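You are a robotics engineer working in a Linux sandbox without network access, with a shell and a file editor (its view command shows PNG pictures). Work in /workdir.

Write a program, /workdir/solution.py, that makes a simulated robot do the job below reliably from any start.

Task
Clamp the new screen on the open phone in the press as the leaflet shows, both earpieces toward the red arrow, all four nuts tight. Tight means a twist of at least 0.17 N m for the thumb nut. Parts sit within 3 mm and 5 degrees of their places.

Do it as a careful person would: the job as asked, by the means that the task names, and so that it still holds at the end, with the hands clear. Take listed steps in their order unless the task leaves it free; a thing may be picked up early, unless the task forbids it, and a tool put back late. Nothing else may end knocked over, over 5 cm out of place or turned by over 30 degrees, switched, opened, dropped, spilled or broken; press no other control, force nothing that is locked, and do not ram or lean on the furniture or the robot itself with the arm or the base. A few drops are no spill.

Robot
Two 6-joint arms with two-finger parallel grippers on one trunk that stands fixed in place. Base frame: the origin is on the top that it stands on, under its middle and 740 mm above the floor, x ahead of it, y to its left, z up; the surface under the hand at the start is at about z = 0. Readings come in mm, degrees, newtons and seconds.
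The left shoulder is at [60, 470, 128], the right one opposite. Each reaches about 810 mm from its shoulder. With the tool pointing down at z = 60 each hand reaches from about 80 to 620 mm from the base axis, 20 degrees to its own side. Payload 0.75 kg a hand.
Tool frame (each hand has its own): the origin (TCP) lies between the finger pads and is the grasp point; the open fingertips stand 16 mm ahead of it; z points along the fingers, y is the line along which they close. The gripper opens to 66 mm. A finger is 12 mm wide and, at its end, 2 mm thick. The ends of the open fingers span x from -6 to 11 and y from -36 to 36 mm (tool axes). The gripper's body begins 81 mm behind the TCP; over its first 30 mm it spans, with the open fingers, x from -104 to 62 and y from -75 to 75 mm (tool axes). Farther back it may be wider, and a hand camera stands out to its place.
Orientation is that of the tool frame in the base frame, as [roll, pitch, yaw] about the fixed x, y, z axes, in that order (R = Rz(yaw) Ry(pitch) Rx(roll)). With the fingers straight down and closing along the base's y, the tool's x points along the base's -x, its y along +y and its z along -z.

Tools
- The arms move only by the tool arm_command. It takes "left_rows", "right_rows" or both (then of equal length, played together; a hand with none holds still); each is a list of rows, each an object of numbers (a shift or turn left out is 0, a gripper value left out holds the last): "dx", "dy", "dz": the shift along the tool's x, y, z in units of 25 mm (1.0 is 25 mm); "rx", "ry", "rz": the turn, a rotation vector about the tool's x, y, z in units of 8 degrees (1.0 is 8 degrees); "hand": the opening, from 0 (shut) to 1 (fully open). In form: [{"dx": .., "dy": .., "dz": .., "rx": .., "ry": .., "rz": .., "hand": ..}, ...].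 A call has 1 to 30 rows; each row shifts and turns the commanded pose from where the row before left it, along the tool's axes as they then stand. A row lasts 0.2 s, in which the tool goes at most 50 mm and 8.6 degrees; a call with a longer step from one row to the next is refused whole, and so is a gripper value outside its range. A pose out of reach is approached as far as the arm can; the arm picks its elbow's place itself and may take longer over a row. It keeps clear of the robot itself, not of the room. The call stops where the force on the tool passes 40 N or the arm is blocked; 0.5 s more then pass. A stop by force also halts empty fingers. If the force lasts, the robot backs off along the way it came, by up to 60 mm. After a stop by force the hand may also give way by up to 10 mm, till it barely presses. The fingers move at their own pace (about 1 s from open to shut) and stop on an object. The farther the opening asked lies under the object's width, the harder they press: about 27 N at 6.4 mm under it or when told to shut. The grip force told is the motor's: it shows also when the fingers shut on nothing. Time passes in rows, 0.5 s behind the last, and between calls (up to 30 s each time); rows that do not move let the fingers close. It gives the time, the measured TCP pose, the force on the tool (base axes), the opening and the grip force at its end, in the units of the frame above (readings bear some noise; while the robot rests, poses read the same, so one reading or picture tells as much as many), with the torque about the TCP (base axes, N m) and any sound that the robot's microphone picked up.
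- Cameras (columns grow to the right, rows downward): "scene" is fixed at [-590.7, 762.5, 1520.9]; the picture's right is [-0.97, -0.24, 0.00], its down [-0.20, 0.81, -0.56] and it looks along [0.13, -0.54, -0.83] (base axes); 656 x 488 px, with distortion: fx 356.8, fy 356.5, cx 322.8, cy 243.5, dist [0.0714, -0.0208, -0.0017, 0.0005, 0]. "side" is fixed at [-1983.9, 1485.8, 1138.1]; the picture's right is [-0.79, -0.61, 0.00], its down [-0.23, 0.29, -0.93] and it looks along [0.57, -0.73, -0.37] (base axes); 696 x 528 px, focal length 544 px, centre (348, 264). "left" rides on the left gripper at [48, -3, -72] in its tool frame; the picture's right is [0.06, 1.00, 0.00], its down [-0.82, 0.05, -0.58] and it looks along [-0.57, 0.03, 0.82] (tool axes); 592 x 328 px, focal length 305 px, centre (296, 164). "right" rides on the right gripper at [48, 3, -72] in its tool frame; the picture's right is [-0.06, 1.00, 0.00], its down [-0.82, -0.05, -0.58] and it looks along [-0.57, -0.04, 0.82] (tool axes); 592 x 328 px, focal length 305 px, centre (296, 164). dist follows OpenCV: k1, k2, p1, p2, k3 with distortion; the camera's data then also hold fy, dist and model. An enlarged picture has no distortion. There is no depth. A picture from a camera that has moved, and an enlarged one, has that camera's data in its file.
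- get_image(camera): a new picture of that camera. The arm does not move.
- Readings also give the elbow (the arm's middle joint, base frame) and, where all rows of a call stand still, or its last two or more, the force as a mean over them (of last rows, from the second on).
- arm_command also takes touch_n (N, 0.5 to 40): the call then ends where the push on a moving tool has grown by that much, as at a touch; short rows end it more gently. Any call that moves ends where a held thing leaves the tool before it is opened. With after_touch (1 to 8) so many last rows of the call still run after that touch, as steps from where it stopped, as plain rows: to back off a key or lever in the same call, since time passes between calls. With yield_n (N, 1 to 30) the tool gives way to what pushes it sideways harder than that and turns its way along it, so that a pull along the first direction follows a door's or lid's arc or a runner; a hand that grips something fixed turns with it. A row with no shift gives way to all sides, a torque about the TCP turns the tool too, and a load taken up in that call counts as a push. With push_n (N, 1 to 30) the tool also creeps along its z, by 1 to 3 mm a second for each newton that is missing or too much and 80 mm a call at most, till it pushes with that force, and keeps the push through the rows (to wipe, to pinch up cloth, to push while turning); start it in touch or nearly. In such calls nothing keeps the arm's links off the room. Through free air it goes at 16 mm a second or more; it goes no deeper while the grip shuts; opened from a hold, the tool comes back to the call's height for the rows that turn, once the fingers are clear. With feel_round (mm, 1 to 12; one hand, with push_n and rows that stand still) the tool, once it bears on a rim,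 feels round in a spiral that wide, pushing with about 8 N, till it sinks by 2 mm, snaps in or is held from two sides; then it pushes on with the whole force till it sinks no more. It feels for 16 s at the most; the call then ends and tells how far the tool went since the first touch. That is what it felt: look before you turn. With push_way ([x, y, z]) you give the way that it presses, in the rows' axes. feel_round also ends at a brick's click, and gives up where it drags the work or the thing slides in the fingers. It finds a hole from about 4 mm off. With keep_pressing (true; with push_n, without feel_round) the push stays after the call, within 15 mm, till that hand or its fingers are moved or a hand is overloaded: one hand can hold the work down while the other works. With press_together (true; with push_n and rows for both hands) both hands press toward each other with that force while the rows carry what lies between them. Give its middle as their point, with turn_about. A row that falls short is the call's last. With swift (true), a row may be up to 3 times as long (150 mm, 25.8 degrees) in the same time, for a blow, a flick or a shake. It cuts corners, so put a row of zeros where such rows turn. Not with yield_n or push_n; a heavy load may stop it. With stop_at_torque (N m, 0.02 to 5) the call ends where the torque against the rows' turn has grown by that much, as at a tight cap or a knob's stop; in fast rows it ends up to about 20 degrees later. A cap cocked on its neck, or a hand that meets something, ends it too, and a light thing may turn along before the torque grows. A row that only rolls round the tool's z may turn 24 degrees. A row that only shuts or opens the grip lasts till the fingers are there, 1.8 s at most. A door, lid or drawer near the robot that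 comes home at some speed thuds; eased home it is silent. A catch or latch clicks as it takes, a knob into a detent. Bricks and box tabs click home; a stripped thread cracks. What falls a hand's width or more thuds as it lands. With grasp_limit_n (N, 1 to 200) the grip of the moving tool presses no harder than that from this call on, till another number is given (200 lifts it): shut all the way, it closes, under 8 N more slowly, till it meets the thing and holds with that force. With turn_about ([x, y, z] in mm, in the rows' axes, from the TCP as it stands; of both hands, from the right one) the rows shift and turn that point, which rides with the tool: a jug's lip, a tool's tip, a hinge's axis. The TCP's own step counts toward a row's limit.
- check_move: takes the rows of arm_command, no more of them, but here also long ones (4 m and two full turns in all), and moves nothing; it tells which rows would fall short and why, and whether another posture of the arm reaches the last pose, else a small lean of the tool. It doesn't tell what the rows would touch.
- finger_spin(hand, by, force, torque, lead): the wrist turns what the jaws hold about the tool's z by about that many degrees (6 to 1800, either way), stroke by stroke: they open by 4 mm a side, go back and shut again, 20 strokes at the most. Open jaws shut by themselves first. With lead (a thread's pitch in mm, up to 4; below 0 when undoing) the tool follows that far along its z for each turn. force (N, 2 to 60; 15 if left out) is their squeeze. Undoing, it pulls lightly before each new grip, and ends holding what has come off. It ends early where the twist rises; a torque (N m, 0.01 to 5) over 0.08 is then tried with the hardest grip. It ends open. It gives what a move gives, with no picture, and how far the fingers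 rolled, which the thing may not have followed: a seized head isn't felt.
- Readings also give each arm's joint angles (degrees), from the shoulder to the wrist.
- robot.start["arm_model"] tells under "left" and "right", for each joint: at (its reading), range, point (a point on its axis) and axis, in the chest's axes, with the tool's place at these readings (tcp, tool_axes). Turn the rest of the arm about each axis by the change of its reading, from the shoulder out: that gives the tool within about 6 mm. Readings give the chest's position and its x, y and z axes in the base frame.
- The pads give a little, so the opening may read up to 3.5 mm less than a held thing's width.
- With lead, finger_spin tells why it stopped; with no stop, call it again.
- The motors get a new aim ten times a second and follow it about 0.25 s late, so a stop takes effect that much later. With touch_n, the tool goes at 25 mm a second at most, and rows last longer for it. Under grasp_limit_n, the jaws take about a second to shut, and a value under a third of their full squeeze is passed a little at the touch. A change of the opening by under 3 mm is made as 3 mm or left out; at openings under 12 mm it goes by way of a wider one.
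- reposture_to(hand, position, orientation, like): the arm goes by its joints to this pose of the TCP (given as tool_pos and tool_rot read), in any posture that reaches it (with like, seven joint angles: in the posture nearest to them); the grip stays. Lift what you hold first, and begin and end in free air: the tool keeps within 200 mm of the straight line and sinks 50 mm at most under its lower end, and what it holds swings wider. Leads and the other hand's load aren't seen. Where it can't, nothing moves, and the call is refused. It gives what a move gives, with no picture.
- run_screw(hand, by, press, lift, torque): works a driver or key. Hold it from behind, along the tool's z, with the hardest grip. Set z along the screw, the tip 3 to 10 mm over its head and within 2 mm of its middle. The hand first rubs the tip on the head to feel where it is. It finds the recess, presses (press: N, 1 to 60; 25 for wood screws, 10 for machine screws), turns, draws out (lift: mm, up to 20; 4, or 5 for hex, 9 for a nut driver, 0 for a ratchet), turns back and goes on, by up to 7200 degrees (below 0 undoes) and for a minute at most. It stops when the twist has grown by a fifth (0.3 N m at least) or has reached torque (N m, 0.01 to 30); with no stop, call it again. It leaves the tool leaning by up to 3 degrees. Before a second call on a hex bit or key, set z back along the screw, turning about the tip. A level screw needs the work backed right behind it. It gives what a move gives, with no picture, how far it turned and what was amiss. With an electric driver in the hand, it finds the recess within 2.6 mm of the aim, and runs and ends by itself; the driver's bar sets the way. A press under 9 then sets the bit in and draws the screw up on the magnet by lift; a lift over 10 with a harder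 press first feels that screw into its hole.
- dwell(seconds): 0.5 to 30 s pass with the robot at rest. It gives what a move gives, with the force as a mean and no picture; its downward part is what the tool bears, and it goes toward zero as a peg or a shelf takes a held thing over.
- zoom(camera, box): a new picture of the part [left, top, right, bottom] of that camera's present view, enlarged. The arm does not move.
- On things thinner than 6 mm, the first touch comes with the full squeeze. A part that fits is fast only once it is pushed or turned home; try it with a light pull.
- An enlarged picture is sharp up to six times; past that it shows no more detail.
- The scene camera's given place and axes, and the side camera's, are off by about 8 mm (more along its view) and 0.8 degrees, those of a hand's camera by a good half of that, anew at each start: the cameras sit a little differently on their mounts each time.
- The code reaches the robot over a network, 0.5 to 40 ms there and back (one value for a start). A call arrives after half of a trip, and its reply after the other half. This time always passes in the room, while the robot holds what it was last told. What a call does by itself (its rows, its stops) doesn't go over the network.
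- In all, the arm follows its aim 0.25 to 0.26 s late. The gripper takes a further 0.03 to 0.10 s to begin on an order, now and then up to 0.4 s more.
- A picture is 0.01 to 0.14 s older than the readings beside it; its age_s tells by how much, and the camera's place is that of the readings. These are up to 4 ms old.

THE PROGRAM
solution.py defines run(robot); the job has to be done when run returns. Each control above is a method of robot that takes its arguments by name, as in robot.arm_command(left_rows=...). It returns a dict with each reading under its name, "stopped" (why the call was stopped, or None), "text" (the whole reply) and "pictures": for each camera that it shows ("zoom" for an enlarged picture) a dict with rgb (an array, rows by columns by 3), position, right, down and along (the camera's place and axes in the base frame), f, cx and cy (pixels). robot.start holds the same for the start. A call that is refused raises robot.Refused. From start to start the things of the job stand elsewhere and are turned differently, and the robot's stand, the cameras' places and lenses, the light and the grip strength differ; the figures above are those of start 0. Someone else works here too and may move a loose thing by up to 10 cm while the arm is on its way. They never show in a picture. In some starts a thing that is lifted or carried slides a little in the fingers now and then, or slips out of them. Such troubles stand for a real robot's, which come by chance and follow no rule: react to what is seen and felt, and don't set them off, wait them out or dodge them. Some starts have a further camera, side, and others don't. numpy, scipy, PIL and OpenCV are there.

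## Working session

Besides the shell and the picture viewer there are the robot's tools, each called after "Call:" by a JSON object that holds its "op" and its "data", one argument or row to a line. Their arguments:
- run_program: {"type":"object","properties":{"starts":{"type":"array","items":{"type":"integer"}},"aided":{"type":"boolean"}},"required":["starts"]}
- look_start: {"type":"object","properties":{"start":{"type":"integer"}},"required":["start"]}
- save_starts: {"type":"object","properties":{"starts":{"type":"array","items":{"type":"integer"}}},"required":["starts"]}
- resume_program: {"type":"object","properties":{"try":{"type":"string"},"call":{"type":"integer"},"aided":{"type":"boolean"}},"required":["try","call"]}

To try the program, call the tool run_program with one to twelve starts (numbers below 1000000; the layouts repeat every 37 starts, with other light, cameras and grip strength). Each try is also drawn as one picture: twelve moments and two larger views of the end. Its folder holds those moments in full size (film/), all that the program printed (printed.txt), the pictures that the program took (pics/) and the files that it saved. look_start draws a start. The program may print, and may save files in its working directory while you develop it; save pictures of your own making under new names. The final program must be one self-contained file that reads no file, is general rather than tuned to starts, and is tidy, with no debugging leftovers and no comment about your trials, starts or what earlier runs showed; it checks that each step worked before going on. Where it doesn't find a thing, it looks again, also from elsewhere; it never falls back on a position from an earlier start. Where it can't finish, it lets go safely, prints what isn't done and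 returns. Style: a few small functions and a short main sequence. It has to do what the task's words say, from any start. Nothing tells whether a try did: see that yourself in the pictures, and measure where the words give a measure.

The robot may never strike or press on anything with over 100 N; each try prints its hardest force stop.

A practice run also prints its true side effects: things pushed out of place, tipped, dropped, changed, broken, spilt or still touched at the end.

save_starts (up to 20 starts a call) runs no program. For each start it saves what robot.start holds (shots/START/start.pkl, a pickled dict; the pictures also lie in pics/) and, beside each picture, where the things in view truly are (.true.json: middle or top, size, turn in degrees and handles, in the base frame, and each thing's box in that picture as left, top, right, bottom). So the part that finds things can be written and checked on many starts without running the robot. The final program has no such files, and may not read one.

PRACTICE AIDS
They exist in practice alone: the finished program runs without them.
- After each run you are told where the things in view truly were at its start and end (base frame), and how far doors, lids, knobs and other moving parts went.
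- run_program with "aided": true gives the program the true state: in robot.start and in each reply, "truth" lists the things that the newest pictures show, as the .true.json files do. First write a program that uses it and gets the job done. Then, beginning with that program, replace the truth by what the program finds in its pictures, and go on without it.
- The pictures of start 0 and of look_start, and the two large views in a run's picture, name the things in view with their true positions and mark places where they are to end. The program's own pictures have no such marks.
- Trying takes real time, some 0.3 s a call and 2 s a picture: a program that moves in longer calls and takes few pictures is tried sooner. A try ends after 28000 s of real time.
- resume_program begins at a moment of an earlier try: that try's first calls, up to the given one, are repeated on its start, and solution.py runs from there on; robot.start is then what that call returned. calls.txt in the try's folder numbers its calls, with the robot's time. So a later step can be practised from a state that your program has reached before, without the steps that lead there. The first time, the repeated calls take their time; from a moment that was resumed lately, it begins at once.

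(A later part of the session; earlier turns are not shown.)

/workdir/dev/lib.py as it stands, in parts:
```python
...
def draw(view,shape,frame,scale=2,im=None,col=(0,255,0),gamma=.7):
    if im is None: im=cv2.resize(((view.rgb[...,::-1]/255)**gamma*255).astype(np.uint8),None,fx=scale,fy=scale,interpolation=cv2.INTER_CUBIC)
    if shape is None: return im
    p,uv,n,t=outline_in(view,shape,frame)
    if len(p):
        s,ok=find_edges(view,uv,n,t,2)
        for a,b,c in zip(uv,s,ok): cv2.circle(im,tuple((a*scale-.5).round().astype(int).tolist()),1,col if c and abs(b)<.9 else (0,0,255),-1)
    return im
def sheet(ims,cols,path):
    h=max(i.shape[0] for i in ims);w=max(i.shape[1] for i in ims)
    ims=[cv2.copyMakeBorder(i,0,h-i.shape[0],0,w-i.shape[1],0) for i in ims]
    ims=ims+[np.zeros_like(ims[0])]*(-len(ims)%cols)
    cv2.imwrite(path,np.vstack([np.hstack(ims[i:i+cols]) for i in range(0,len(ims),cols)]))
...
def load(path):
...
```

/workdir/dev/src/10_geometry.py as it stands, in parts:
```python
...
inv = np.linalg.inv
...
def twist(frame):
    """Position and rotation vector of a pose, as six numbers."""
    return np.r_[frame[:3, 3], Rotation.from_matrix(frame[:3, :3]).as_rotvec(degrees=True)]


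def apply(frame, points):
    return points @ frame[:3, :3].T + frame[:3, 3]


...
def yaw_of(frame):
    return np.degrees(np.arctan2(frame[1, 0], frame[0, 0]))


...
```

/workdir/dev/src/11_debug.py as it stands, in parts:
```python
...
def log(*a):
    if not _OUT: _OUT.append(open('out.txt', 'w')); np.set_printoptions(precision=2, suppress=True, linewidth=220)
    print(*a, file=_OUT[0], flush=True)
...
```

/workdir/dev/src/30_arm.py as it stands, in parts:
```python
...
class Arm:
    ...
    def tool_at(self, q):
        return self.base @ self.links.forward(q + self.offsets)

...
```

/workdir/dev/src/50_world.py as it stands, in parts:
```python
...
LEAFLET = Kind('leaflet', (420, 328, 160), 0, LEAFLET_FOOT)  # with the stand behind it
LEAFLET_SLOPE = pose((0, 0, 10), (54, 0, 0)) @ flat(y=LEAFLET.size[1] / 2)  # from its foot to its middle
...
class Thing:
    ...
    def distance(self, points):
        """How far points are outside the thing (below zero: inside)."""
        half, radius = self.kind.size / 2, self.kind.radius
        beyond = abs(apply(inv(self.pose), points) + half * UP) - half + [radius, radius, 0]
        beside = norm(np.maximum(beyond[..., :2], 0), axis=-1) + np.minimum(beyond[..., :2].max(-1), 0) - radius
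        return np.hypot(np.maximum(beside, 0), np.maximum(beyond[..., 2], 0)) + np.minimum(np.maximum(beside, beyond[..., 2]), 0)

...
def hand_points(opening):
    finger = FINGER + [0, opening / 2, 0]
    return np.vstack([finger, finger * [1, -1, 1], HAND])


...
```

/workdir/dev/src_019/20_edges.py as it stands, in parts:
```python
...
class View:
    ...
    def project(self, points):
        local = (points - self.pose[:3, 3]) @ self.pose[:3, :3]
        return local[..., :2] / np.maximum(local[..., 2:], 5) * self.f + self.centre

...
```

View /workdir/runs/029_start35/film.png

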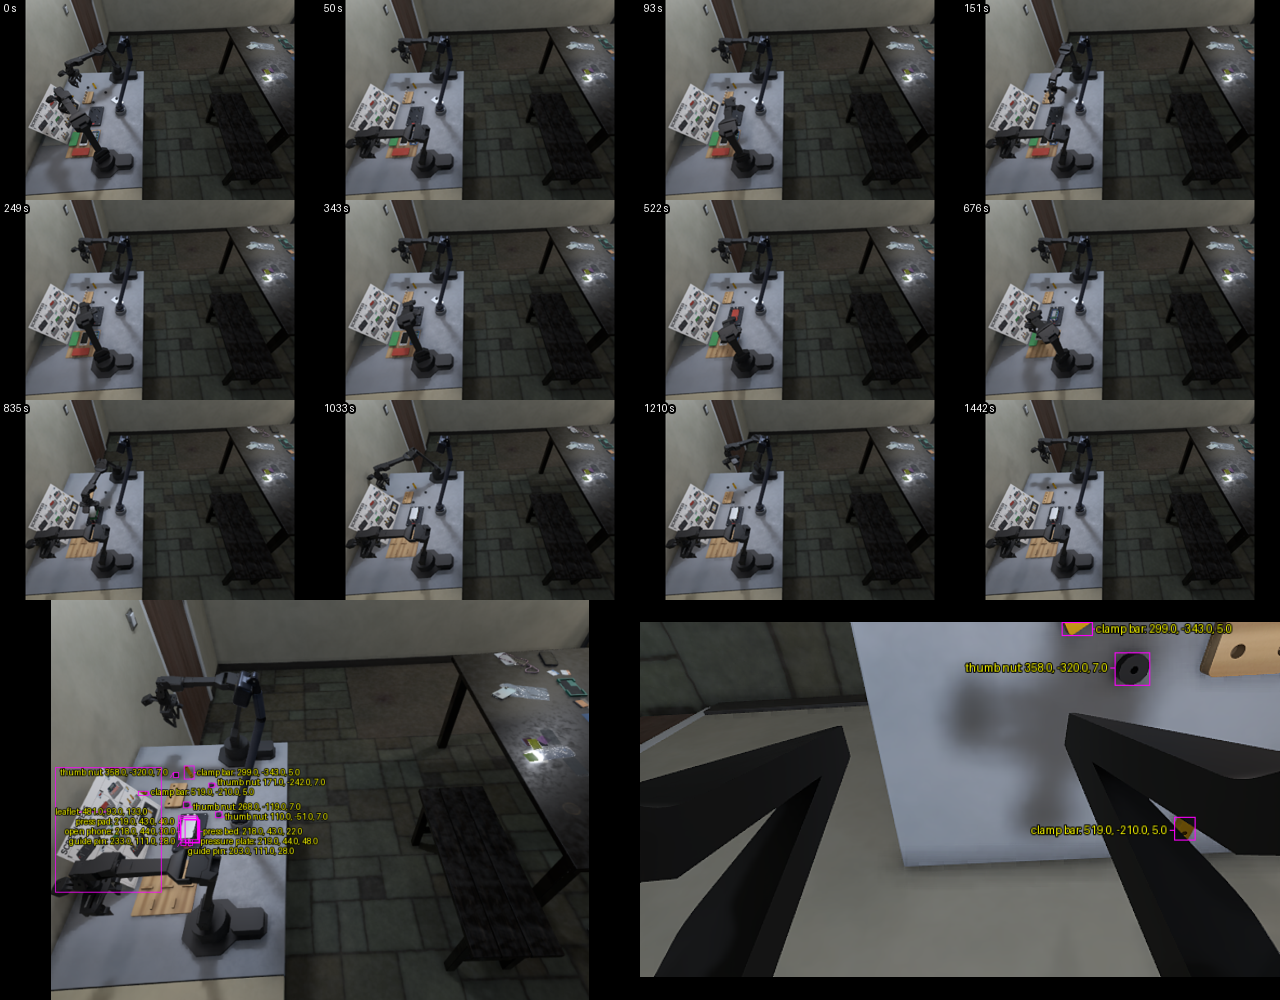

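View /workdir/runs/029_start36/film.png

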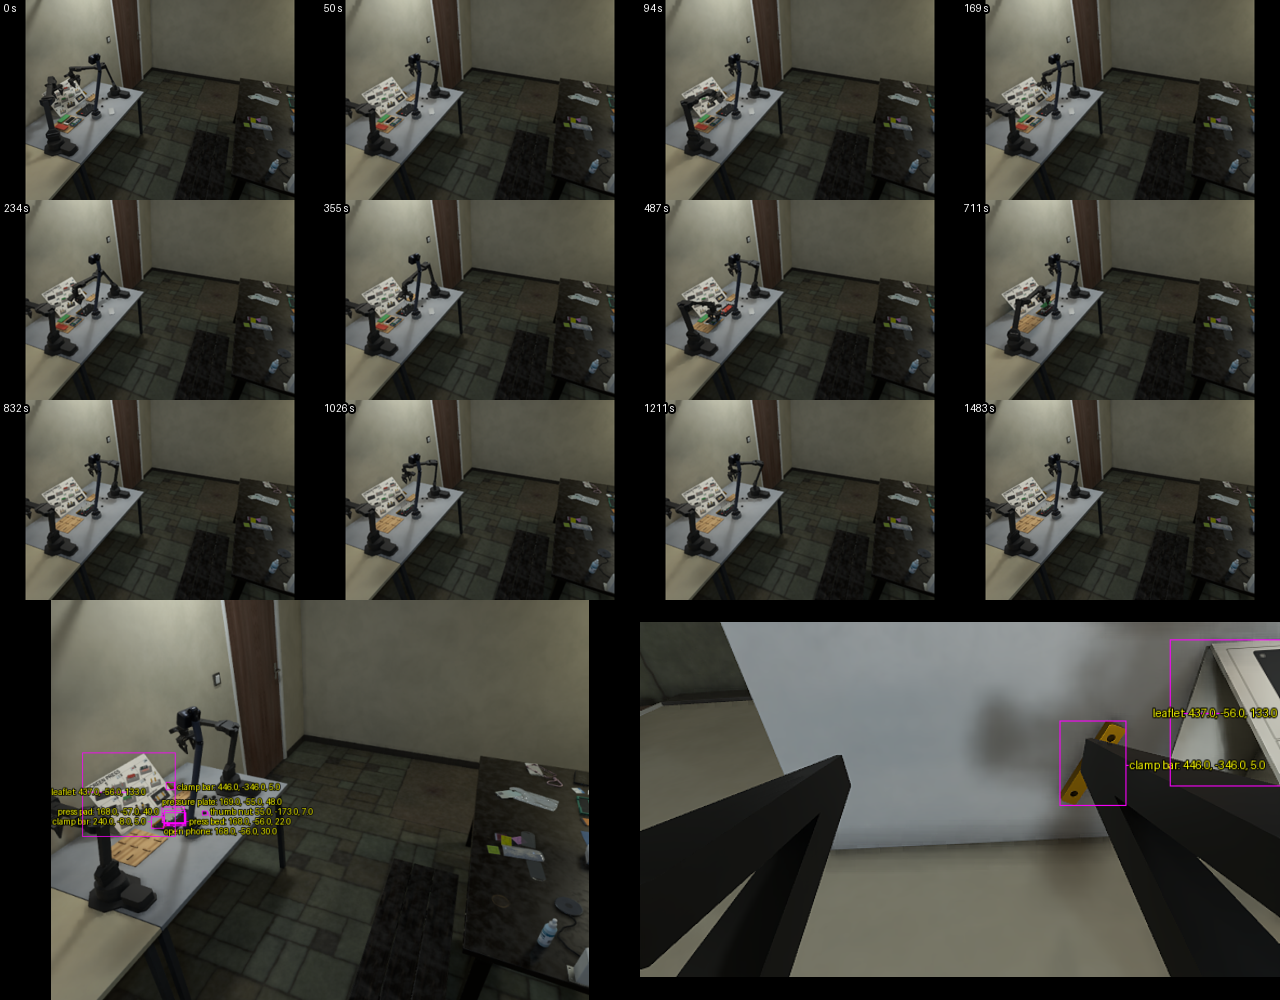

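```bash
cd /workdir/dev; cat lib.py; cat src/11_debug.py; cat src/66_survey.py; cat src/16_parts.py; grep -A3 -E "^STOP" ../runs/029_start35/out.txt | cut -c1-900 | head -12; grep -n -B3 -A3 -m1 -E "^STOP" ../runs/029_start36/out.txt | cut -c1-1500
```

```text
import glob,pickle,os,sys,time
_d=os.path.dirname(os.path.abspath(__file__))
for _f in sorted(glob.glob(_d+'/src/*.py')): exec(compile(open(_f).read(),_f,'exec'))
np.set_printoptions(precision=2,suppress=True,linewidth=200)
def draw(view,shape,frame,scale=2,im=None,col=(0,255,0),gamma=.7):
    if im is None: im=cv2.resize(((view.rgb[...,::-1]/255)**gamma*255).astype(np.uint8),None,fx=scale,fy=scale,interpolation=cv2.INTER_CUBIC)
    if shape is None: return im
    p,uv,n,t=outline_in(view,shape,frame)
    if len(p):
        s,ok=find_edges(view,uv,n,t,2)
        for a,b,c in zip(uv,s,ok): cv2.circle(im,tuple((a*scale-.5).round().astype(int).tolist()),1,col if c and abs(b)<.9 else (0,0,255),-1)
    return im
def sheet(ims,cols,path):
    h=max(i.shape[0] for i in ims);w=max(i.shape[1] for i in ims)
    ims=[cv2.copyMakeBorder(i,0,h-i.shape[0],0,w-i.shape[1],0) for i in ims]
    ims=ims+[np.zeros_like(ims[0])]*(-len(ims)%cols)
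    cv2.imwrite(path,np.vstack([np.hstack(ims[i:i+cols]) for i in range(0,len(ims),cols)]))
def rd(r,h):
    t=np.eye(4);t[:3,3]=r[h+'_tool_pos'];t[:3,:3]=Rotation.from_euler('xyz',r[h+'_tool_rot'],degrees=True).as_matrix();return t
class FakeRobot:
    def __init__(s,start): s.start=start
def load(path):
    D=pickle.load(open(path,'rb'));r=FakeRobot(D['start']);A={}
    for s in('left','right'):
        a=A[s]=Arm(r,s)
        if 'cal' in D: a.offsets,a.mount,b=D['cal'][s];a.base=pose(b) if len(b)==3 else b
    def un(p,at=None):
        if p is None:return None
        a=A[p['side']];a.q=p['q'];a.opening=p['opening'];v=View(a,p)
        return v if at is None else View(a,p,FINEST_SCALE*norm(at-v.pose[:3,3])/p['f'])
    return D,A,un


import pickle, time
_OUT = []
def log(*a):
    if not _OUT: _OUT.append(open('out.txt', 'w')); np.set_printoptions(precision=2, suppress=True, linewidth=220)
    print(*a, file=_OUT[0], flush=True)
def tail(reply): return ' | '.join(l for l in reply['text'].split('\n') if not l.startswith(('left_', 'right_', 'chest', 'clock')))[:500]
DATA = []
def pack(v): return dict(side=v.arm.side, q=v.q, opening=v.opening, rgb=v.rgb.round().astype(np.uint8), f=v.f, cx=v.centre[0], cy=v.centre[1])
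KEEP = {}
def names(things): return [(o.kind.name, o.kind.size, o.kind.radius, o.pose) for o in things]

def odd(arm, reply):
    lines = [l for l in reply['text'].split('\n') if l.strip() and not l.startswith(('left_', 'right_', 'chest', 'clock')) and 'joints allow' not in l]
    if lines and not reply['stopped']: log('TEXT', ' | '.join(lines)[:200], reply['clock'])
    force = norm(reply[arm.side + '_contact_force'])
    if force > 30: log('FORCE %.0f' % force, arm.q.round(), reply['clock'])


# ---------------------------------------------------------------- looking around

SURVEY_SHIFTS = np.array([[0, 0, 0], [-35, -70, 0], [25, 70, 0], [-60, 50, -20], [20, -30, -20]])


def look_around(bench):
    """Pictures of the whole bench: each hand rolls its camera round above one half, each time from elsewhere."""
    views, shift = [], SURVEY_SHIFTS[bench.surveys % len(SURVEY_SHIFTS)]
    bench.surveys += 1
    for arm in bench.arms:
        side = np.sign(arm.links.shoulder[1])
        place = np.array([270, 220 * side - 50, 240]) + shift
        for yaw in (150, 90, 30, -30, -90, -150):
            bench.travel(arm, flat(*place, bearing(arm, place) - side * yaw) @ DOWN, FULL_OPENING)
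            views.append(arm.picture())
    return views


def search_press(views):
    """The press's pose as the best of these views shows it, or None."""
    fits = [sight(press_shape, spot @ flat(yaw=yaw), view, (12, 12, 8, 3, 3, 3))[0] for view in views
            for _, spot in Chart([view], PRESS_TOP).spots(press_shape, 360, 2) for yaw in (0, 180)]
    best = max(fits, key=lambda fit: fit.count * fit.match)
    return best.pose if best.match > .7 and best.count > 60 else None


def calibrate_on_press(bench, press, survey):
    """Look at the press from many sides with each hand, and calibrate by that; returns the press's pose."""
    views, fingers = {arm: [] for arm in bench.arms}, {}
    for arm in bench.arms[::-1]:
        for number, tool in enumerate(calibration_poses(arm, press)):
            if number:
                arm.glide(tool)
            else:
                bench.travel(arm, tool)
            views[arm].append(arm.picture())
        fingers[arm] = sight_fingers(views[arm] + [view for view in survey if view.arm is arm])
    for attempt in range(3):
        sightings = {arm: [seen for view in views[arm] for seen in [sight_press(view, press)] if seen] for arm in bench.arms}
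        log('sightings', [len(seen) for seen in sightings.values()], [f is not None for f in fingers.values()])
        for arm in bench.arms:
            if len(sightings[arm]) < 3:
                finds = ((view, search_press([view])) for view in views[arm])
                sightings[arm] = [seen for view, at in finds if at is not None for seen in [sight_press(view, at)] if seen]
        if min(map(len, sightings.values())) < (6 if attempt == 2 else 1):
            raise Trouble('the press is not seen well enough')
        press, close = calibrate(press, sightings, fingers), sum(views.values(), [])
        for view in close + survey:
            view.place()
        press = max(press, press @ flat(yaw=180), key=lambda at: Fit(press_shape, at, close, [.5] * 6, [3, 2], False).count)
    KEEP.update(sv=[pack(v) for v in survey], cv=[pack(v) for v in close], press=press, cal={a.side: (a.offsets, a.mount, a.base) for a in bench.arms})
    return press


def stud_frame(bench, top):
    """The top of a stud, leaned by the few degrees that the nearer arm needs to reach a nut on it."""
    frame = bench.nearest(top).leaned(pose(top[:3, 3] + 25 * UP) @ DOWN, WORK_ELBOW) @ inv(DOWN)
    frame[:3, 3] = top[:3, 3]
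    return frame


def get_bearings(bench):
    """Find the press, calibrate the arms on it, and find all else."""
    survey = look_around(bench)
    rough = search_press(survey)
    if rough is None:
        raise Trouble('the press is not to be seen')
    press = calibrate_on_press(bench, flat(*rough[:2, 3], PRESS_TOP, yaw_of(rough)), survey)
    fixtures = [Thing(PRESS, press)] + [Thing(STUD, press @ flat(*at, STUD_HEIGHT)) for at in STUDS]
    fixtures += find_fixtures(survey, fixtures[0])
    bench.press, bench.fixtures = press, bench.fixtures + fixtures
    bench.studs = [stud_frame(bench, thing.pose) for thing in fixtures if thing.kind is STUD]
    rack = fixtures[-1].pose
    bench.holes = sorted((press @ flat(*at, PIN_HEIGHT) for at in HOLES), key=lambda hole: -apart(hole, rack))
    bench.hints = [Thing(PIN, hole) for hole in [rack @ flat(*at) for at in RACK_HOLES] + bench.holes]
    take_stock(bench, survey)
    if any(map(bench.missing, PARTS)):
        take_stock(bench, survey + look_around(bench))
    return True


def prism(rim, height):
    """The outline of a convex prism under a rim."""
    up = np.eye(12)[8]
    return lambda eye: np.vstack([rim[facing(rim, eye) != (eye[2] > 0)] + up,
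                                  lowered(rim[facing(rim, eye) != (eye[2] < -height)], height) - up])


def flanks(eye, radius, top, bottom, count, tint):
    """The two lines along which a cylinder's wall turns out of sight."""
    angle = np.degrees(np.arctan2(eye[1], eye[0]) + np.arccos(min(radius / norm(eye[:2]), 1)) * np.array([1, -1]))
    return np.vstack([line(radius * out + top * UP, radius * out + bottom * UP, count, out, tint)
                      for out in about(2, angle)[:, :, 0]])


def placed(shape, frame):
    """A shape as it stands in another frame."""
    def there(eye):
        points, tangents, outward, tints = np.split(shape(apply(inv(frame), eye)), 4, 1)
        return edges(apply(frame, points), tangents @ frame[:3, :3].T, outward @ frame[:3, :3].T, tints)
    return there


def patch(left, right, near, far, tint, pitch=4):
    """A rectangle printed on a top face."""
    return oblong(right - left, far - near, .5, pitch, tint) + np.r_[(left + right) / 2, (near + far) / 2, np.zeros(10)]


def face(*parts):
    """A shape that looks the same from everywhere above it."""
    rows = np.vstack(parts)
    return lambda eye: rows


def slab_shape(tint, width=57.4, marks=()):
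    return face(oblong(121.5, width, 7, 3, tint), *marks)


PHONE_MARKS = [lowered(mark, -.2) for mark in (patch(-43.6, 22.9, -22.5, 8.3, -DARK), patch(48.7, 53.9, -10.2, 10.2, -DARK, 2),
                                               patch(-57.4, 57.4, -25.7, 25.7, DARK))]
SCREEN_MARKS = [patch(-54.5, 44.1, -25.5, 25.5, DARK, 3), patch(49.8, 53.4, -10.3, 10.3, DARK, 2)]
BAR_TOP = face(oblong(89.6, 17.6, 2, 2, YELLOW), *[arc((x, 0, 0), 4, 14, DARK) for x in (32.8, -32.8)])
NUT_CORNERS = 12.54 * about(2, np.arange(12) * 30)[:, :, 0]
NUT_HEAD_HEIGHT = 10.4
NUT_HEAD = prism(np.vstack([line(NUT_CORNERS[i - 1], NUT_CORNERS[i], 4, tint=DARK) for i in range(12)]), NUT_HEAD_HEIGHT)
NUT_BORE, NUT_COLLAR = arc((0, 0, 0), 3.33, 16), arc((0, 0, -14), 7, 24)
PIN_FLAT = arc((0, 0, 0), 3.62, 16)


def nut_shape(eye):
    parts = [NUT_HEAD(eye)]
    slope = (eye[2] + 7) / norm(eye)
    if slope > .3:
        parts.append(NUT_BORE)
    if slope < -.3:
        parts += [NUT_COLLAR, lowered(NUT_BORE, 14)]
    if abs(slope) < .6:
        parts.append(flanks(eye, 12.3, 0, -NUT_HEAD_HEIGHT, 6, DARK))
    if abs(slope) <= .3:
        parts += [NUT_COLLAR[facing(NUT_COLLAR, eye) != (slope < 0)], flanks(eye, 7, -11.5, -14, 2, ANY)]
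    return np.vstack(parts)


def pin_shape(length):
    """A pin that shows this far down from its top."""
    body = prism(arc((0, 0, 0), 5, 24), length - 2.2)
    return lambda eye: np.vstack([lowered(body(eye + 2.2 * UP), 2.2), PIN_FLAT,
                                  flanks(eye, 5, -2.2, -length, 14, ANY)])


LEAFLET_FOOT = face(line((-210, 0, 0), (210, 0, 0), 28, tint=-DARK),
                    line((210, 0, 0), (210, 30, 0), 12, tint=-DARK), line((-210, 30, 0), (-210, 0, 0), 12, tint=-DARK))
STOP stopped in row 4 (left hand): the held thing left the tool; the commanded pose is now the  [181.93 261.24 117.72] [-59. -19. 131.  -2.  68.  31.] 526.5
TROUBLE the phone slipped out of the fingers 526.5
   candidate phone [181. 261. 108.] 0 0.62 0.55 False
   candidate screen [259. 264.  17.] 0 1.54 0.55 False
--
STOP stopped in row 1 (right hand): the force on the tool passed its limit at 45 N (the reading [ 483.4  -203.84  125.39] [32. 31. 65.  0. 84. 34.] 863.3
TEXT stops so far: 1, the hardest at 45 N 864.0
TROUBLE the right arm was stopped on its way 864.0
TEXT stops so far: 1, the hardest at 45 N 866.2
--
STOP stopped in row 9 (right hand): the force on the tool passed its limit at 40 N (the reading [ 484.71 -215.55  118.08] [31. 29. 69. -0. 82. 31.] 943.7
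TEXT stops so far: 2, the hardest at 45 N 944.4
381-  sits clamp bar [-277.   252.4  -53.5   -1.2    0.1  -23.4]
382-  grip [-10.   0.  10. -50.   0. 173.] 29.6 [10. 36. 82. 15. 86. 31.] [61. 23. 95. 26. 78. 54.]
383-   rooms [2.1] 4
384:STOP stopped in row 6 (right hand): the force on the tool passed its limit at 44 N (the reading [ 438.95 -349.24  123.83] [11. 18. 88. 15. 85. 68.] 820.2
385-TEXT stops so far: 1, the hardest at 44 N 820.9
386-TROUBLE the right arm was stopped on its way 820.9
387-TEXT stops so far: 1, the hardest at 44 N 823.1
```

```bash
cd /workdir; ls shots | tr '\n' ' '; python3 - <<'E'
import json,glob
for s in (0,22,35,36):
    for f in glob.glob(f'shots/{s}/pics/*scene.true.json'):
        d=json.load(open(f))
        d=d if isinstance(d,list) else d.get('things',d)
        for t in d:
            if t['name'] in('leaflet','screen press','press') or 'press'==t['name'][-5:]: print(s,t)
E
tail -30 runs/029_start35/printed.txt | cut -c1-300; head -c 1500 runs/029_start35/calls.txt
```

```text
0 1 10 11 12 13 14 15 16 17 18 19 2 3 4 5 6 7 8 9 0 {'name': 'leaflet', 'centre': [487.0, -56.0, 133.0], 'size': [420.0, 193.0, 265.0], 'yaw': -90.0, 'tilt': 0, 'foot_top_z': [0.0, 265.0], 'box': [93, 164, 192, 273]}
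Not done: clamp bar, thumb nut, tightening the nuts, as the right arm was stopped on its way.
1 1.6 s dwell
2 2.3 s reposture_to
3 3.0 s arm_command
4 3.7 s arm_command
5 5.2 s arm_command
6 6.3 s arm_command
7 8.8 s arm_command
8 9.6 s arm_command
9 11.1 s dwell
10 11.8 s reposture_to
11 12.5 s arm_command
12 13.2 s arm_command
13 14.8 s arm_command
14 15.9 s arm_command
15 18.4 s arm_command
16 19.1 s arm_command
17 25.6 s arm_command
18 26.3 s arm_command
19 27.1 s arm_command
20 27.1 s get_image
21 29.2 s arm_command
22 29.9 s arm_command
23 30.6 s arm_command
24 30.6 s get_image
25 32.8 s arm_command
26 33.6 s arm_command
27 34.3 s arm_command
28 34.3 s get_image
29 36.4 s arm_command
30 37.1 s arm_command
31 37.8 s arm_command
32 37.9 s get_image
33 40.0 s arm_command
34 40.7 s arm_command
35 41.4 s arm_command
36 41.4 s get_image
37 43.5 s arm_command
38 44.3 s arm_command
39 45.0 s arm_command
40 45.0 s get_image
41 49.5 s arm_command
42 50.2 s arm_command
43 56.7 s arm_command
44 57.5 s arm_command
45 58.2 s arm_command
46 58.2 s get_image
47 60.4 s arm_command
48 61.1 s arm_command
49 61.9 s arm_command
50 61.9 s get_image
51 64.0 s arm_command
52 64.7 s arm_command
53 65.4 s arm_command
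54 65.4 s get_image
55 67.5 s arm_command
56 68.3 s arm_command
57 69.0 s arm_command
58 69.0 s get_image
59 71.1 s arm_command
60 71.8 s arm_command
61 72.5 s arm_command
62 72.5 s get_image
63 74.7 s arm_command
64 75.5 s arm_command
65 76.2 s arm_command
66 76.2 s get_image
67 88.0 s arm_command
68 92.7 s arm_command
69 93.5 s arm_command
70 94.2 s arm_command
71 94.2 s g
```

```bash
cd /workdir/dev; export OMP_NUM_THREADS=1; cat src/65_stock.py | sed -n 1,60p; cat > q1.py <<'E'
from lib import *
for s,qs in ((35,[[32,31,65,0,84,34],[31,29,69,0,82,31]]),(36,[[11,18,88,15,85,68]])):
    D,A,un=load(f'../runs/029_start{s}/log.pkl')
    a=A['right']
    for n,size,r,p in D['fixtures']:
        if n=='leaflet':
            L=Thing(LEAFLET,p);print(s,'leaflet',twist(p),p.round(2), 'press',twist(D['press']))
            print(' corners',apply(p,np.array([[210,164,0],[-210,164,0],[210,-164,0],[-210,-164,0]])))
    print('offsets',a.offsets)
    for q in qs:
        t=a.tool_at(np.array(q,float));print(t.round(2))
        P=hand_points(66);d=L.distance(apply(t,P));i=d.argmin();print(' min',d[i],P[i],apply(t,P[i]))
        print(' leaflet corners in tool',apply(inv(t)@L.pose,np.array([[210,164,0],[-210,164,0]])))
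E
python3 q1.py
```

```text
# ---------------------------------------------------------------- taking stock

LEVELS = [((10, 18), (3, 3, .7, .3, .3, 3), True),  # chart heights and doubt for parts that rest level,
          (range(10, 90, 11), (4, 4, 4, 8, 8, 4), False)]  # and for those that lean or have fallen


def best_views(bench, views, point):
    """The three views that show a point best."""
    sharp, tall = np.array([sharpness(view, point[None])[0] for view in views]), bench.tall()
    seeing = (views[i] for i in np.argsort(-sharp) if sharp[i])
    return list(itertools.islice((view for view in seeing if clearance(np.linspace(point, view.pose[:3, 3], 40), tall) > 0), 3))


def block(views, thing, others, within=60):
    """Tell the views what may hide a part of this thing."""
    near = [other for other in others if other.kind is not TABLE and other.distance(thing.points()).min() < within]
    for view in views:
        view.blockers = near


def overlaps(thing, others, depth):
    """Whether a thing reaches this deep into another one, or another's middle lies in it."""
    points = thing.points(-thing.kind.radius / 3)
    return any(other.distance(points).min() < -depth or thing.distance(other.middle) < 0
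               or other.distance(thing.middle) < 1 for other in others)


def examine(bench, thing, guesses, views, doubt):
    """The best fit of a thing's shape from these guesses."""
    block(views, thing, [other for other in bench.obstacles(thing) if other.kind is not STUD or thing.kind is not NUT], 40)
    return max((Fit(thing.kind.shape, guess, views, doubt) for guess in guesses), key=lambda fit: fit.merit)


def support(things, point):
    """The height of the topmost of these things at a place."""
    return max(TRAY_RESTS if thing.kind is TRAY else thing.pose[2, 3] for thing in things
               if thing.distance(np.r_[point[:2], thing.pose[2, 3]]) < 3)


def admit(bench, kind, candidates, views, doubt, solid):
    """Add the best of some candidates, pairs of score and pose, to the things that are known."""
    rated = []
    for score, frame in candidates:
        seeing = best_views(bench, views, Thing(kind, frame).middle)
        if seeing:
            fit = examine(bench, Thing(kind, frame), [frame, frame @ flat(yaw=180)][:1 + (len(kind.turns) == 1)], seeing, doubt)
            doubts = sum(ghost.kind is kind and apart(ghost.pose, fit.pose) < 10 for ghost in bench.ghosts)
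            rated.append((score + fit.merit - .2 * doubts, Thing(kind, fit.pose), score))
        if len(rated) > 2 * kind.count + 3:
            break
    for rating, thing, score in sorted(rated, key=lambda pair: -pair[0]):
        log('   candidate', kind.name, thing.pose[:3, 3].round(), round(lean_of(thing.pose)), round(rating, 2), round(score, 2), overlaps(thing, solid + bench.things, 3))
        double = kind is NUT and any(norm((other.middle - thing.middle)[:2]) < 17 for other in bench.things if other.kind is NUT)
        absurd = double or clearance(thing.points(), bench.obstacles()) > 12 or overlaps(thing, solid + bench.things, 3)
        if bench.missing(kind) and rating > (1.1 if kind is NUT else 1.25) and not absurd:
            bench.things.append(thing)


35 leaflet [481.76  97.13 142.68  42.09 -42.18 -82.78] [[ -0.     0.59  -0.81 481.76]
 [ -1.    -0.     0.    97.13]
 [  0.     0.81   0.59 142.68]
 [  0.     0.     0.     1.  ]] press [218.45  44.42  18.     0.     0.    89.81]
 corners [[ 577.7  -113.08  275.36]
 [ 578.61  306.92  275.36]
 [ 384.9  -112.66   10.  ]
 [ 385.81  307.34   10.  ]]
offsets [-0.37  0.23  0.22  0.56  0.13  0.98]
[[  -1.      0.06   -0.01  486.97]
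 [   0.06    1.      0.   -204.41]
 [   0.01    0.     -1.    123.34]
 [   0.      0.      0.      1.  ]]
 min 15.175638304694218 [-38.4  79.  -77. ] [ 530.69 -128.16  200.27]
 leaflet corners in tool [[ -83.72   97.12 -152.44]
 [ -59.72  516.43 -150.65]]
[[  -1.      0.02   -0.01  483.49]
 [   0.02    1.      0.   -216.67]
 [   0.01    0.     -1.    120.  ]
 [   0.      0.      0.      1.  ]]
 min 26.026317603640052 [-38.4  79.  -77. ] [ 524.54 -138.99  196.98]
 leaflet corners in tool [[ -90.17  106.56 -155.74]
 [ -80.68  526.44 -153.87]]
36 leaflet [431.55 -60.41 142.68  41.96 -42.4  -83.21] [[ -0.01   0.59  -0.81 431.55]
 [ -1.    -0.01   0.01 -60.41]
 [  0.     0.81   0.59 142.68]
 [  0.     0.     0.     1.  ]] press [163.51 -56.87  18.     0.     0.    89.53]
 corners [[ 525.76 -271.4   275.36]
 [ 530.12  148.58  275.36]
 [ 332.97 -269.4    10.  ]
 [ 337.33  150.58   10.  ]]
offsets [-1.2   0.04  0.1   2.    2.57 -3.33]
[[  -0.48    0.83   -0.27  437.18]
 [   0.8     0.55    0.25 -347.7 ]
 [   0.36   -0.09   -0.93  125.97]
 [   0.      0.      0.      1.  ]]
 min 0.2540690998510797 [ 66.  79. -77.] [ 491.83 -271.3   213.74]
 leaflet corners in tool [[  71.64  101.34 -143.46]
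 [ 404.41  335.    -38.26]]
```

```bash
cd /workdir/dev; export OMP_NUM_THREADS=1; cat src/55_search.py; sed -n 60,110p src/65_stock.py; cat > q2.py <<'E'
from lib import *
run,s=sys.argv[1:3]
D,A,un=load(f'../runs/{run}_start{s}/log.pkl')
ims=[]
for p in D['sv']:
    v=un(p);im=draw(v,None,None,1)
    for x,col in ((500,(0,255,0)),(550,(0,255,255)),(600,(0,0,255)),(650,(255,0,0)),(700,(255,0,255))):
      for z in (0,-740):
        P=np.array([[x,y,z] for y in range(-1500,1500,25 if z==0 else 80)],float)
        c=apply(inv(v.pose),P);P=P[c[:,2]>50]
        if len(P):
            for u in v.project(P):
                if abs(u).max()<2000: cv2.circle(im,tuple(u.round().astype(int).tolist()),1 if z==0 else 2,col,-1)
    ims.append(im)
sheet(ims,3,'/tmp/a.png')
E
python3 q2.py 029 35
```

```text
# ---------------------------------------------------------------- searching pictures for things

CELL, DIRECTIONS = 2.5, 24
GROUND = np.stack(np.meshgrid(np.arange(-140, 660, CELL), np.arange(-660, 560, CELL), [0.], indexing='ij'), -1)[:, :, 0]


def sharpness(view, points):
    """How well a view shows these points of a level plane."""
    rays = points - view.pose[:3, 3]
    return (view.shows(view.project(points)) & (rays @ view.pose[:3, 2] > 20)) * -rays[..., 2] / (rays ** 2).sum(-1)


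class Chart:
    """The colour steps in one level plane, each cell as the two sharpest views show it."""

    def __init__(self, views, height):
        self.height, points = height, GROUND + height * UP
        weights = np.array([cv2.erode(sharpness(view, points).astype(np.float32), np.ones((3, 3))) for view in views])
        order = np.argsort(weights, 0)[:-3:-1]
        self.slopes = np.zeros((2, 3) + order.shape, np.float32)
        for number, view in enumerate(views):
            blur = max(CELL * view.f / (view.pose[2, 3] - height) / 3, .5)
            image = 2 * np.sqrt(sample(cv2.GaussianBlur(view.rgb, (0, 0), blur), view.project(points)) + 20)
            np.copyto(self.slopes, np.moveaxis(np.gradient(image, axis=(0, 1)), -1, 1)[:, :, None], where=order == number)
        weights = np.take_along_axis(weights, order, 0) ** 2
        self.weights = weights / (weights.sum(0) + 1e-12)

    def response(self, direction, *tint):
        """Where edges with this outward direction and colour step lie, from 0 to 255."""
        across, along = np.tensordot(np.float32(about(2, direction * 360 / DIRECTIONS).T[:2, :2]), self.slopes, 1)
        step = np.tensordot(np.float32(tint), across, 1) if any(tint) else abs(across).mean(0)
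        step = np.clip(step - abs(along).mean(0), 0, None)
        return np.pad(cv2.dilate(np.uint8(255 * (self.weights * step / (step + .35)).sum(0) + .5), np.ones((2, 2))), 100)

    def spots(self, shape, sweep, count):
        """The likeliest places of a shape, turned by up to sweep degrees: pairs of score and pose."""
        rows, response = shape(1e4 * UP + 1), functools.cache(self.response)
        rows = rows[::1 + len(rows) // 80]
        best, yaws = np.zeros((2,) + GROUND.shape[:2], np.float32)
        for yaw in np.arange(0, sweep, np.degrees(2 * CELL / norm(rows[:, :2], axis=1).max())):
            cells = (rows[:, :3] @ about(2, yaw).T / CELL + 100).round().astype(int)
            directions = ((np.degrees(np.arctan2(rows[:, 7], rows[:, 6])) + yaw) * DIRECTIONS / 360).round() % DIRECTIONS
            score = np.zeros(best.shape, np.uint16)
            for (i, j, _), direction, tint in zip(cells, directions, rows[:, 9:]):
                score += response(direction, *tint)[i:i + best.shape[0], j:j + best.shape[1]]
            yaws[score > best], best = yaw, np.maximum(best, score)
        peaks = np.argwhere(best == cv2.dilate(best, np.ones((9, 9))))
        peaks = peaks[np.argsort(-best[tuple(peaks.T)])[:count]]
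        return [(best[i, j] / 255 / len(rows), flat(*GROUND[i, j, :2] - CELL / 2, self.height, yaws[i, j])) for i, j in peaks]

def candidates(bench, kind, charts, resting):
    """The likeliest free places in some charts."""
    height = kind.size.min()
    lying = flat(z=-height / 2) @ kind.lying(90 if kind is PIN else 0)
    sweep = 1 if kind is NUT else 360 / min(len(kind.turns), 2)
    spots = [spot for chart in charts for spot in chart.spots(placed(kind.shape, lying), sweep, 50)]
    grounds = bench.fixtures + [thing for thing in bench.things if thing.seated or kind is NUT is not thing.kind]
    for score, frame in sorted(spots, key=lambda spot: -spot[0]):
        drop = frame[2, 3] - height - support(grounds, frame[:3, 3]) if resting else 0
        frame = raised(frame, -drop) @ lying
        if abs(drop) < 9 and not overlaps(Thing(kind, frame), bench.obstacles(), 4):
            yield score, frame


def take_stock(bench, views):
    """Find the loose parts: first where they were last known, then all over the bench."""
    known = [(.55, thing) for thing in bench.things if not thing.seated] + [(.75, thing) for thing in bench.hints]
    bench.things = [thing for thing in bench.things if thing.seated]
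    chart = functools.cache(lambda height: Chart(views, height))
    for kind in PARTS:
        admit(bench, kind, [(score, thing.pose) for score, thing in known if thing.kind is kind], views, (2, 2, 1, .5, .5, 3), [])
    for (heights, doubt, resting), kind in itertools.product(LEVELS, PARTS):
        if bench.missing(kind):
            admit(bench, kind, candidates(bench, kind, map(chart, heights), resting), views, doubt, bench.fixtures)
    log('STOCK', [(t.kind.name[-4:], *t.middle.round().astype(int).tolist(), round(lean_of(t.pose))) for t in bench.things if not t.seated and t.kind is not PIN], 'missing', [k.name for k in PARTS if bench.missing(k)])
    DATA.append(('stock', [pack(v) for v in views] if bench.surveys > 1 else None, [(t.kind.name, t.pose, t.seated) for t in bench.things]))


def faces(foot, press):
    """Whether a leaflet with its foot here has the press before it."""
    aside, ahead, _ = apply(inv(foot), press[:3, 3])
    return abs(aside) < LEAFLET.size[0] / 2 and -300 < ahead < -PRESS.size[1] / 2


def find_fixtures(views, press):
    """The leaflet, the tray and the rack."""
    chart, found = Chart(views, 10), []
    for kind, sweep in ((LEAFLET, 360), (TRAY, 180), (RACK, 180)):
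        spots = (spot for _, spot in chart.spots(kind.shape, sweep, 50) if clearance(spot[None, :3, 3], [press] + found) > 5)
        spot = next((spot for spot in spots if kind is not LEAFLET or faces(spot, press.pose)), None)
        fit = spot is not None and Fit(kind.shape, spot, views, (4, 4, 4, .1, .1, 2))
        if not fit or fit.merit < .3:
            raise Trouble('the %s is not to be seen' % kind.name)
        log('  fixture', kind.name, twist(inv(press.pose) @ fit.pose).round(), round(fit.merit, 2))
        frame = flat(*fit.pose[:2, 3], 0, yaw_of(fit.pose))
        found.append(Thing(kind, frame @ LEAFLET_SLOPE if kind is LEAFLET else raised(frame, kind.size[2])))
    return found
```

View /tmp/a.png

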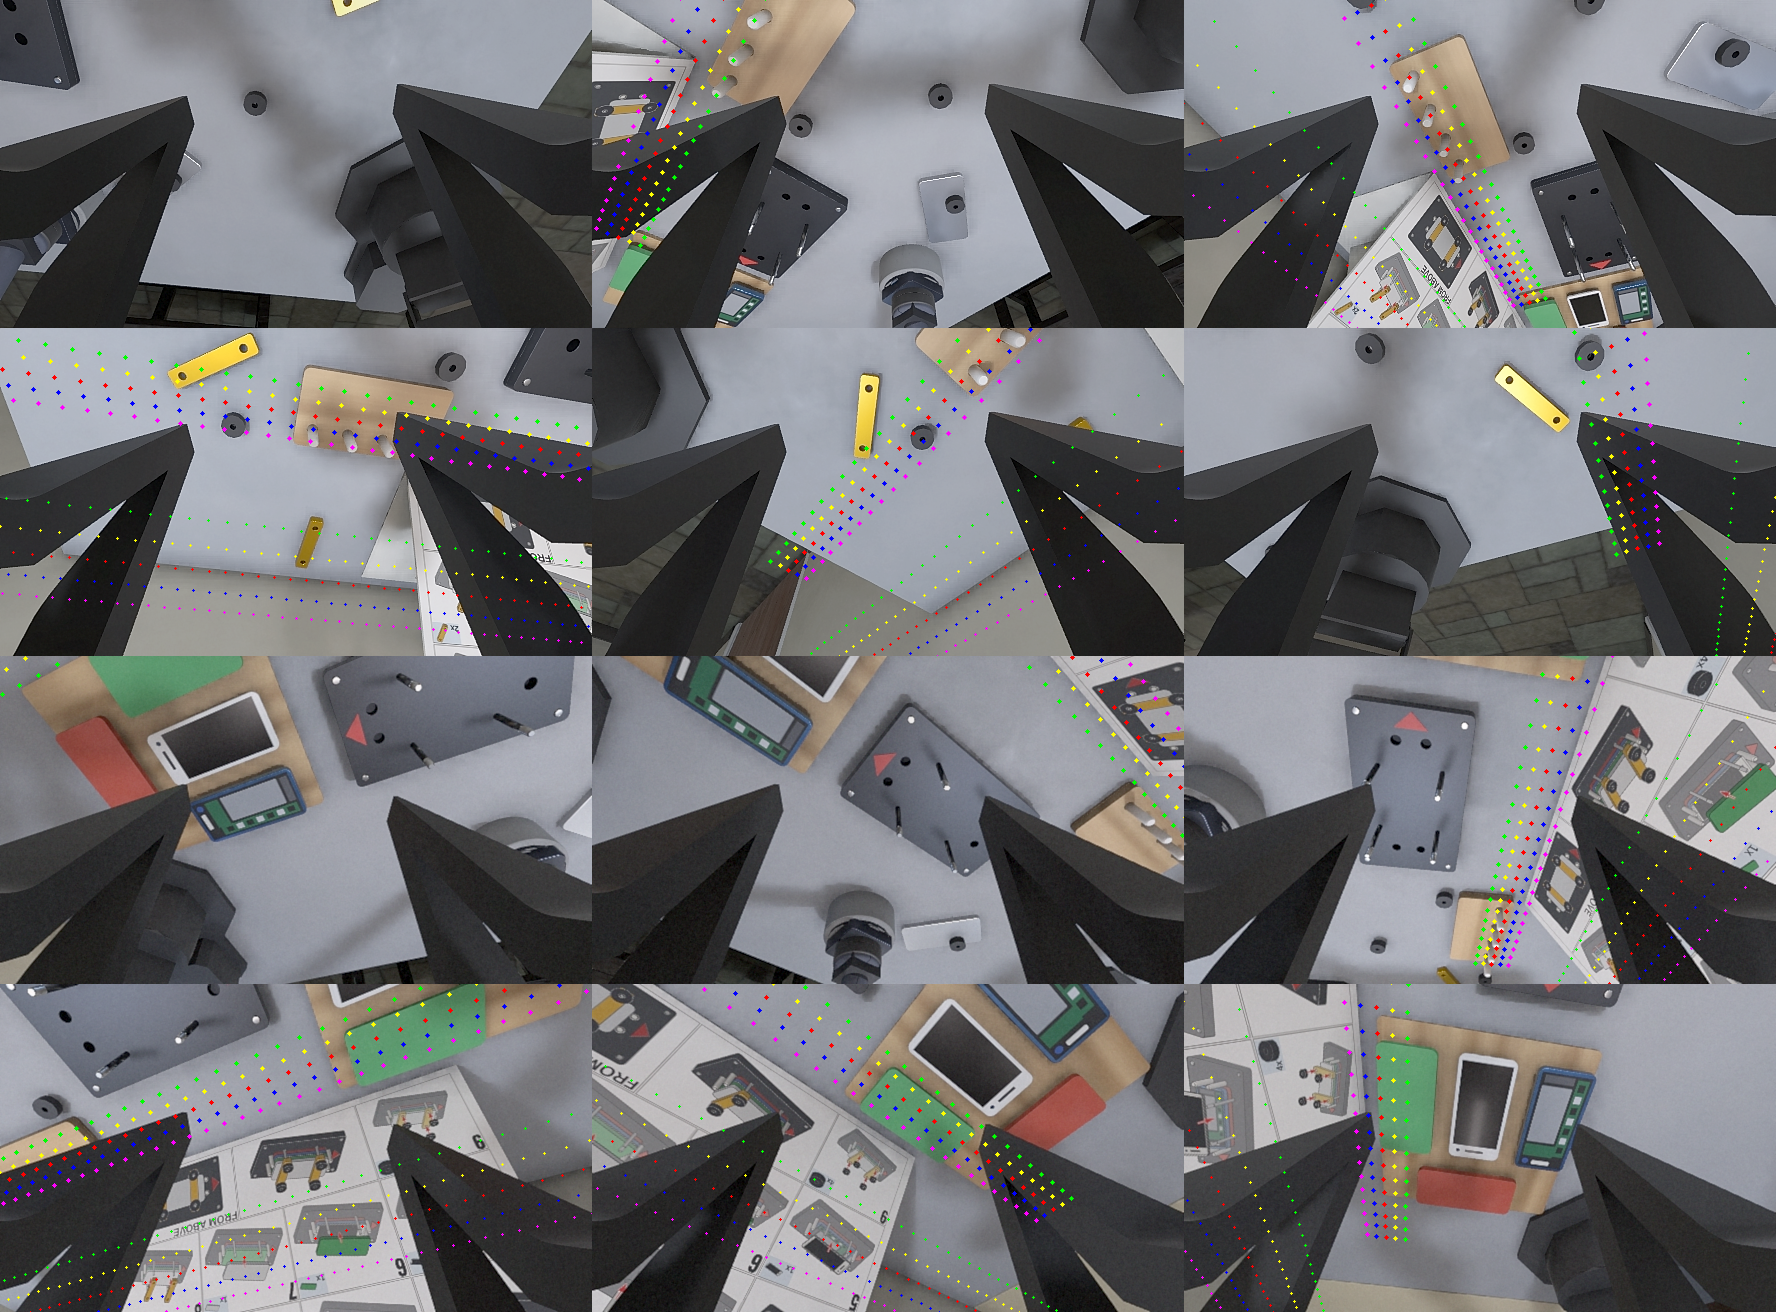

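```bash
cd /workdir/dev; export OMP_NUM_THREADS=1; cat > q3.py <<'E'
from lib import *
ims=[]
for s in map(int,sys.argv[1:]):
    f=sorted(glob.glob(f'../runs/02[5-9]_start{s}/log.pkl'))
    if not f: print('no',s);continue
    D,A,un=load(f[-1])
    L=[p for n,_,_,p in D['fixtures'] if n=='leaflet']
    if not L: continue
    L=L[0]
    foot=L@inv(LEAFLET_SLOPE)
    v=un(D['sv'][3]);im=draw(v,None,None,1)
    for x,col in ((193,(0,255,0)),(213,(0,255,255)),(243,(0,0,255)),(293,(255,0,0))):
        P=apply(foot,np.array([[y,x,0] for y in range(-900,900,25)],float))
        c=apply(inv(v.pose),P);P=P[c[:,2]>50]
        for u in v.project(P):
            if abs(u).max()<2000: cv2.circle(im,tuple(u.round().astype(int).tolist()),1,col,-1)
    cv2.putText(im,'%d foot %.0f yaw %.0f'%(s,foot[0,3],yaw_of(foot)),(5,20),0,.6,(0,0,255),2)
    ims.append(im[100:] if 0 else im)
sheet(ims,3,'/tmp/a.png')
E
python3 q3.py 36 35 34 33 32 22 3 4 6 8 10 12
```

```text
(no output)
```

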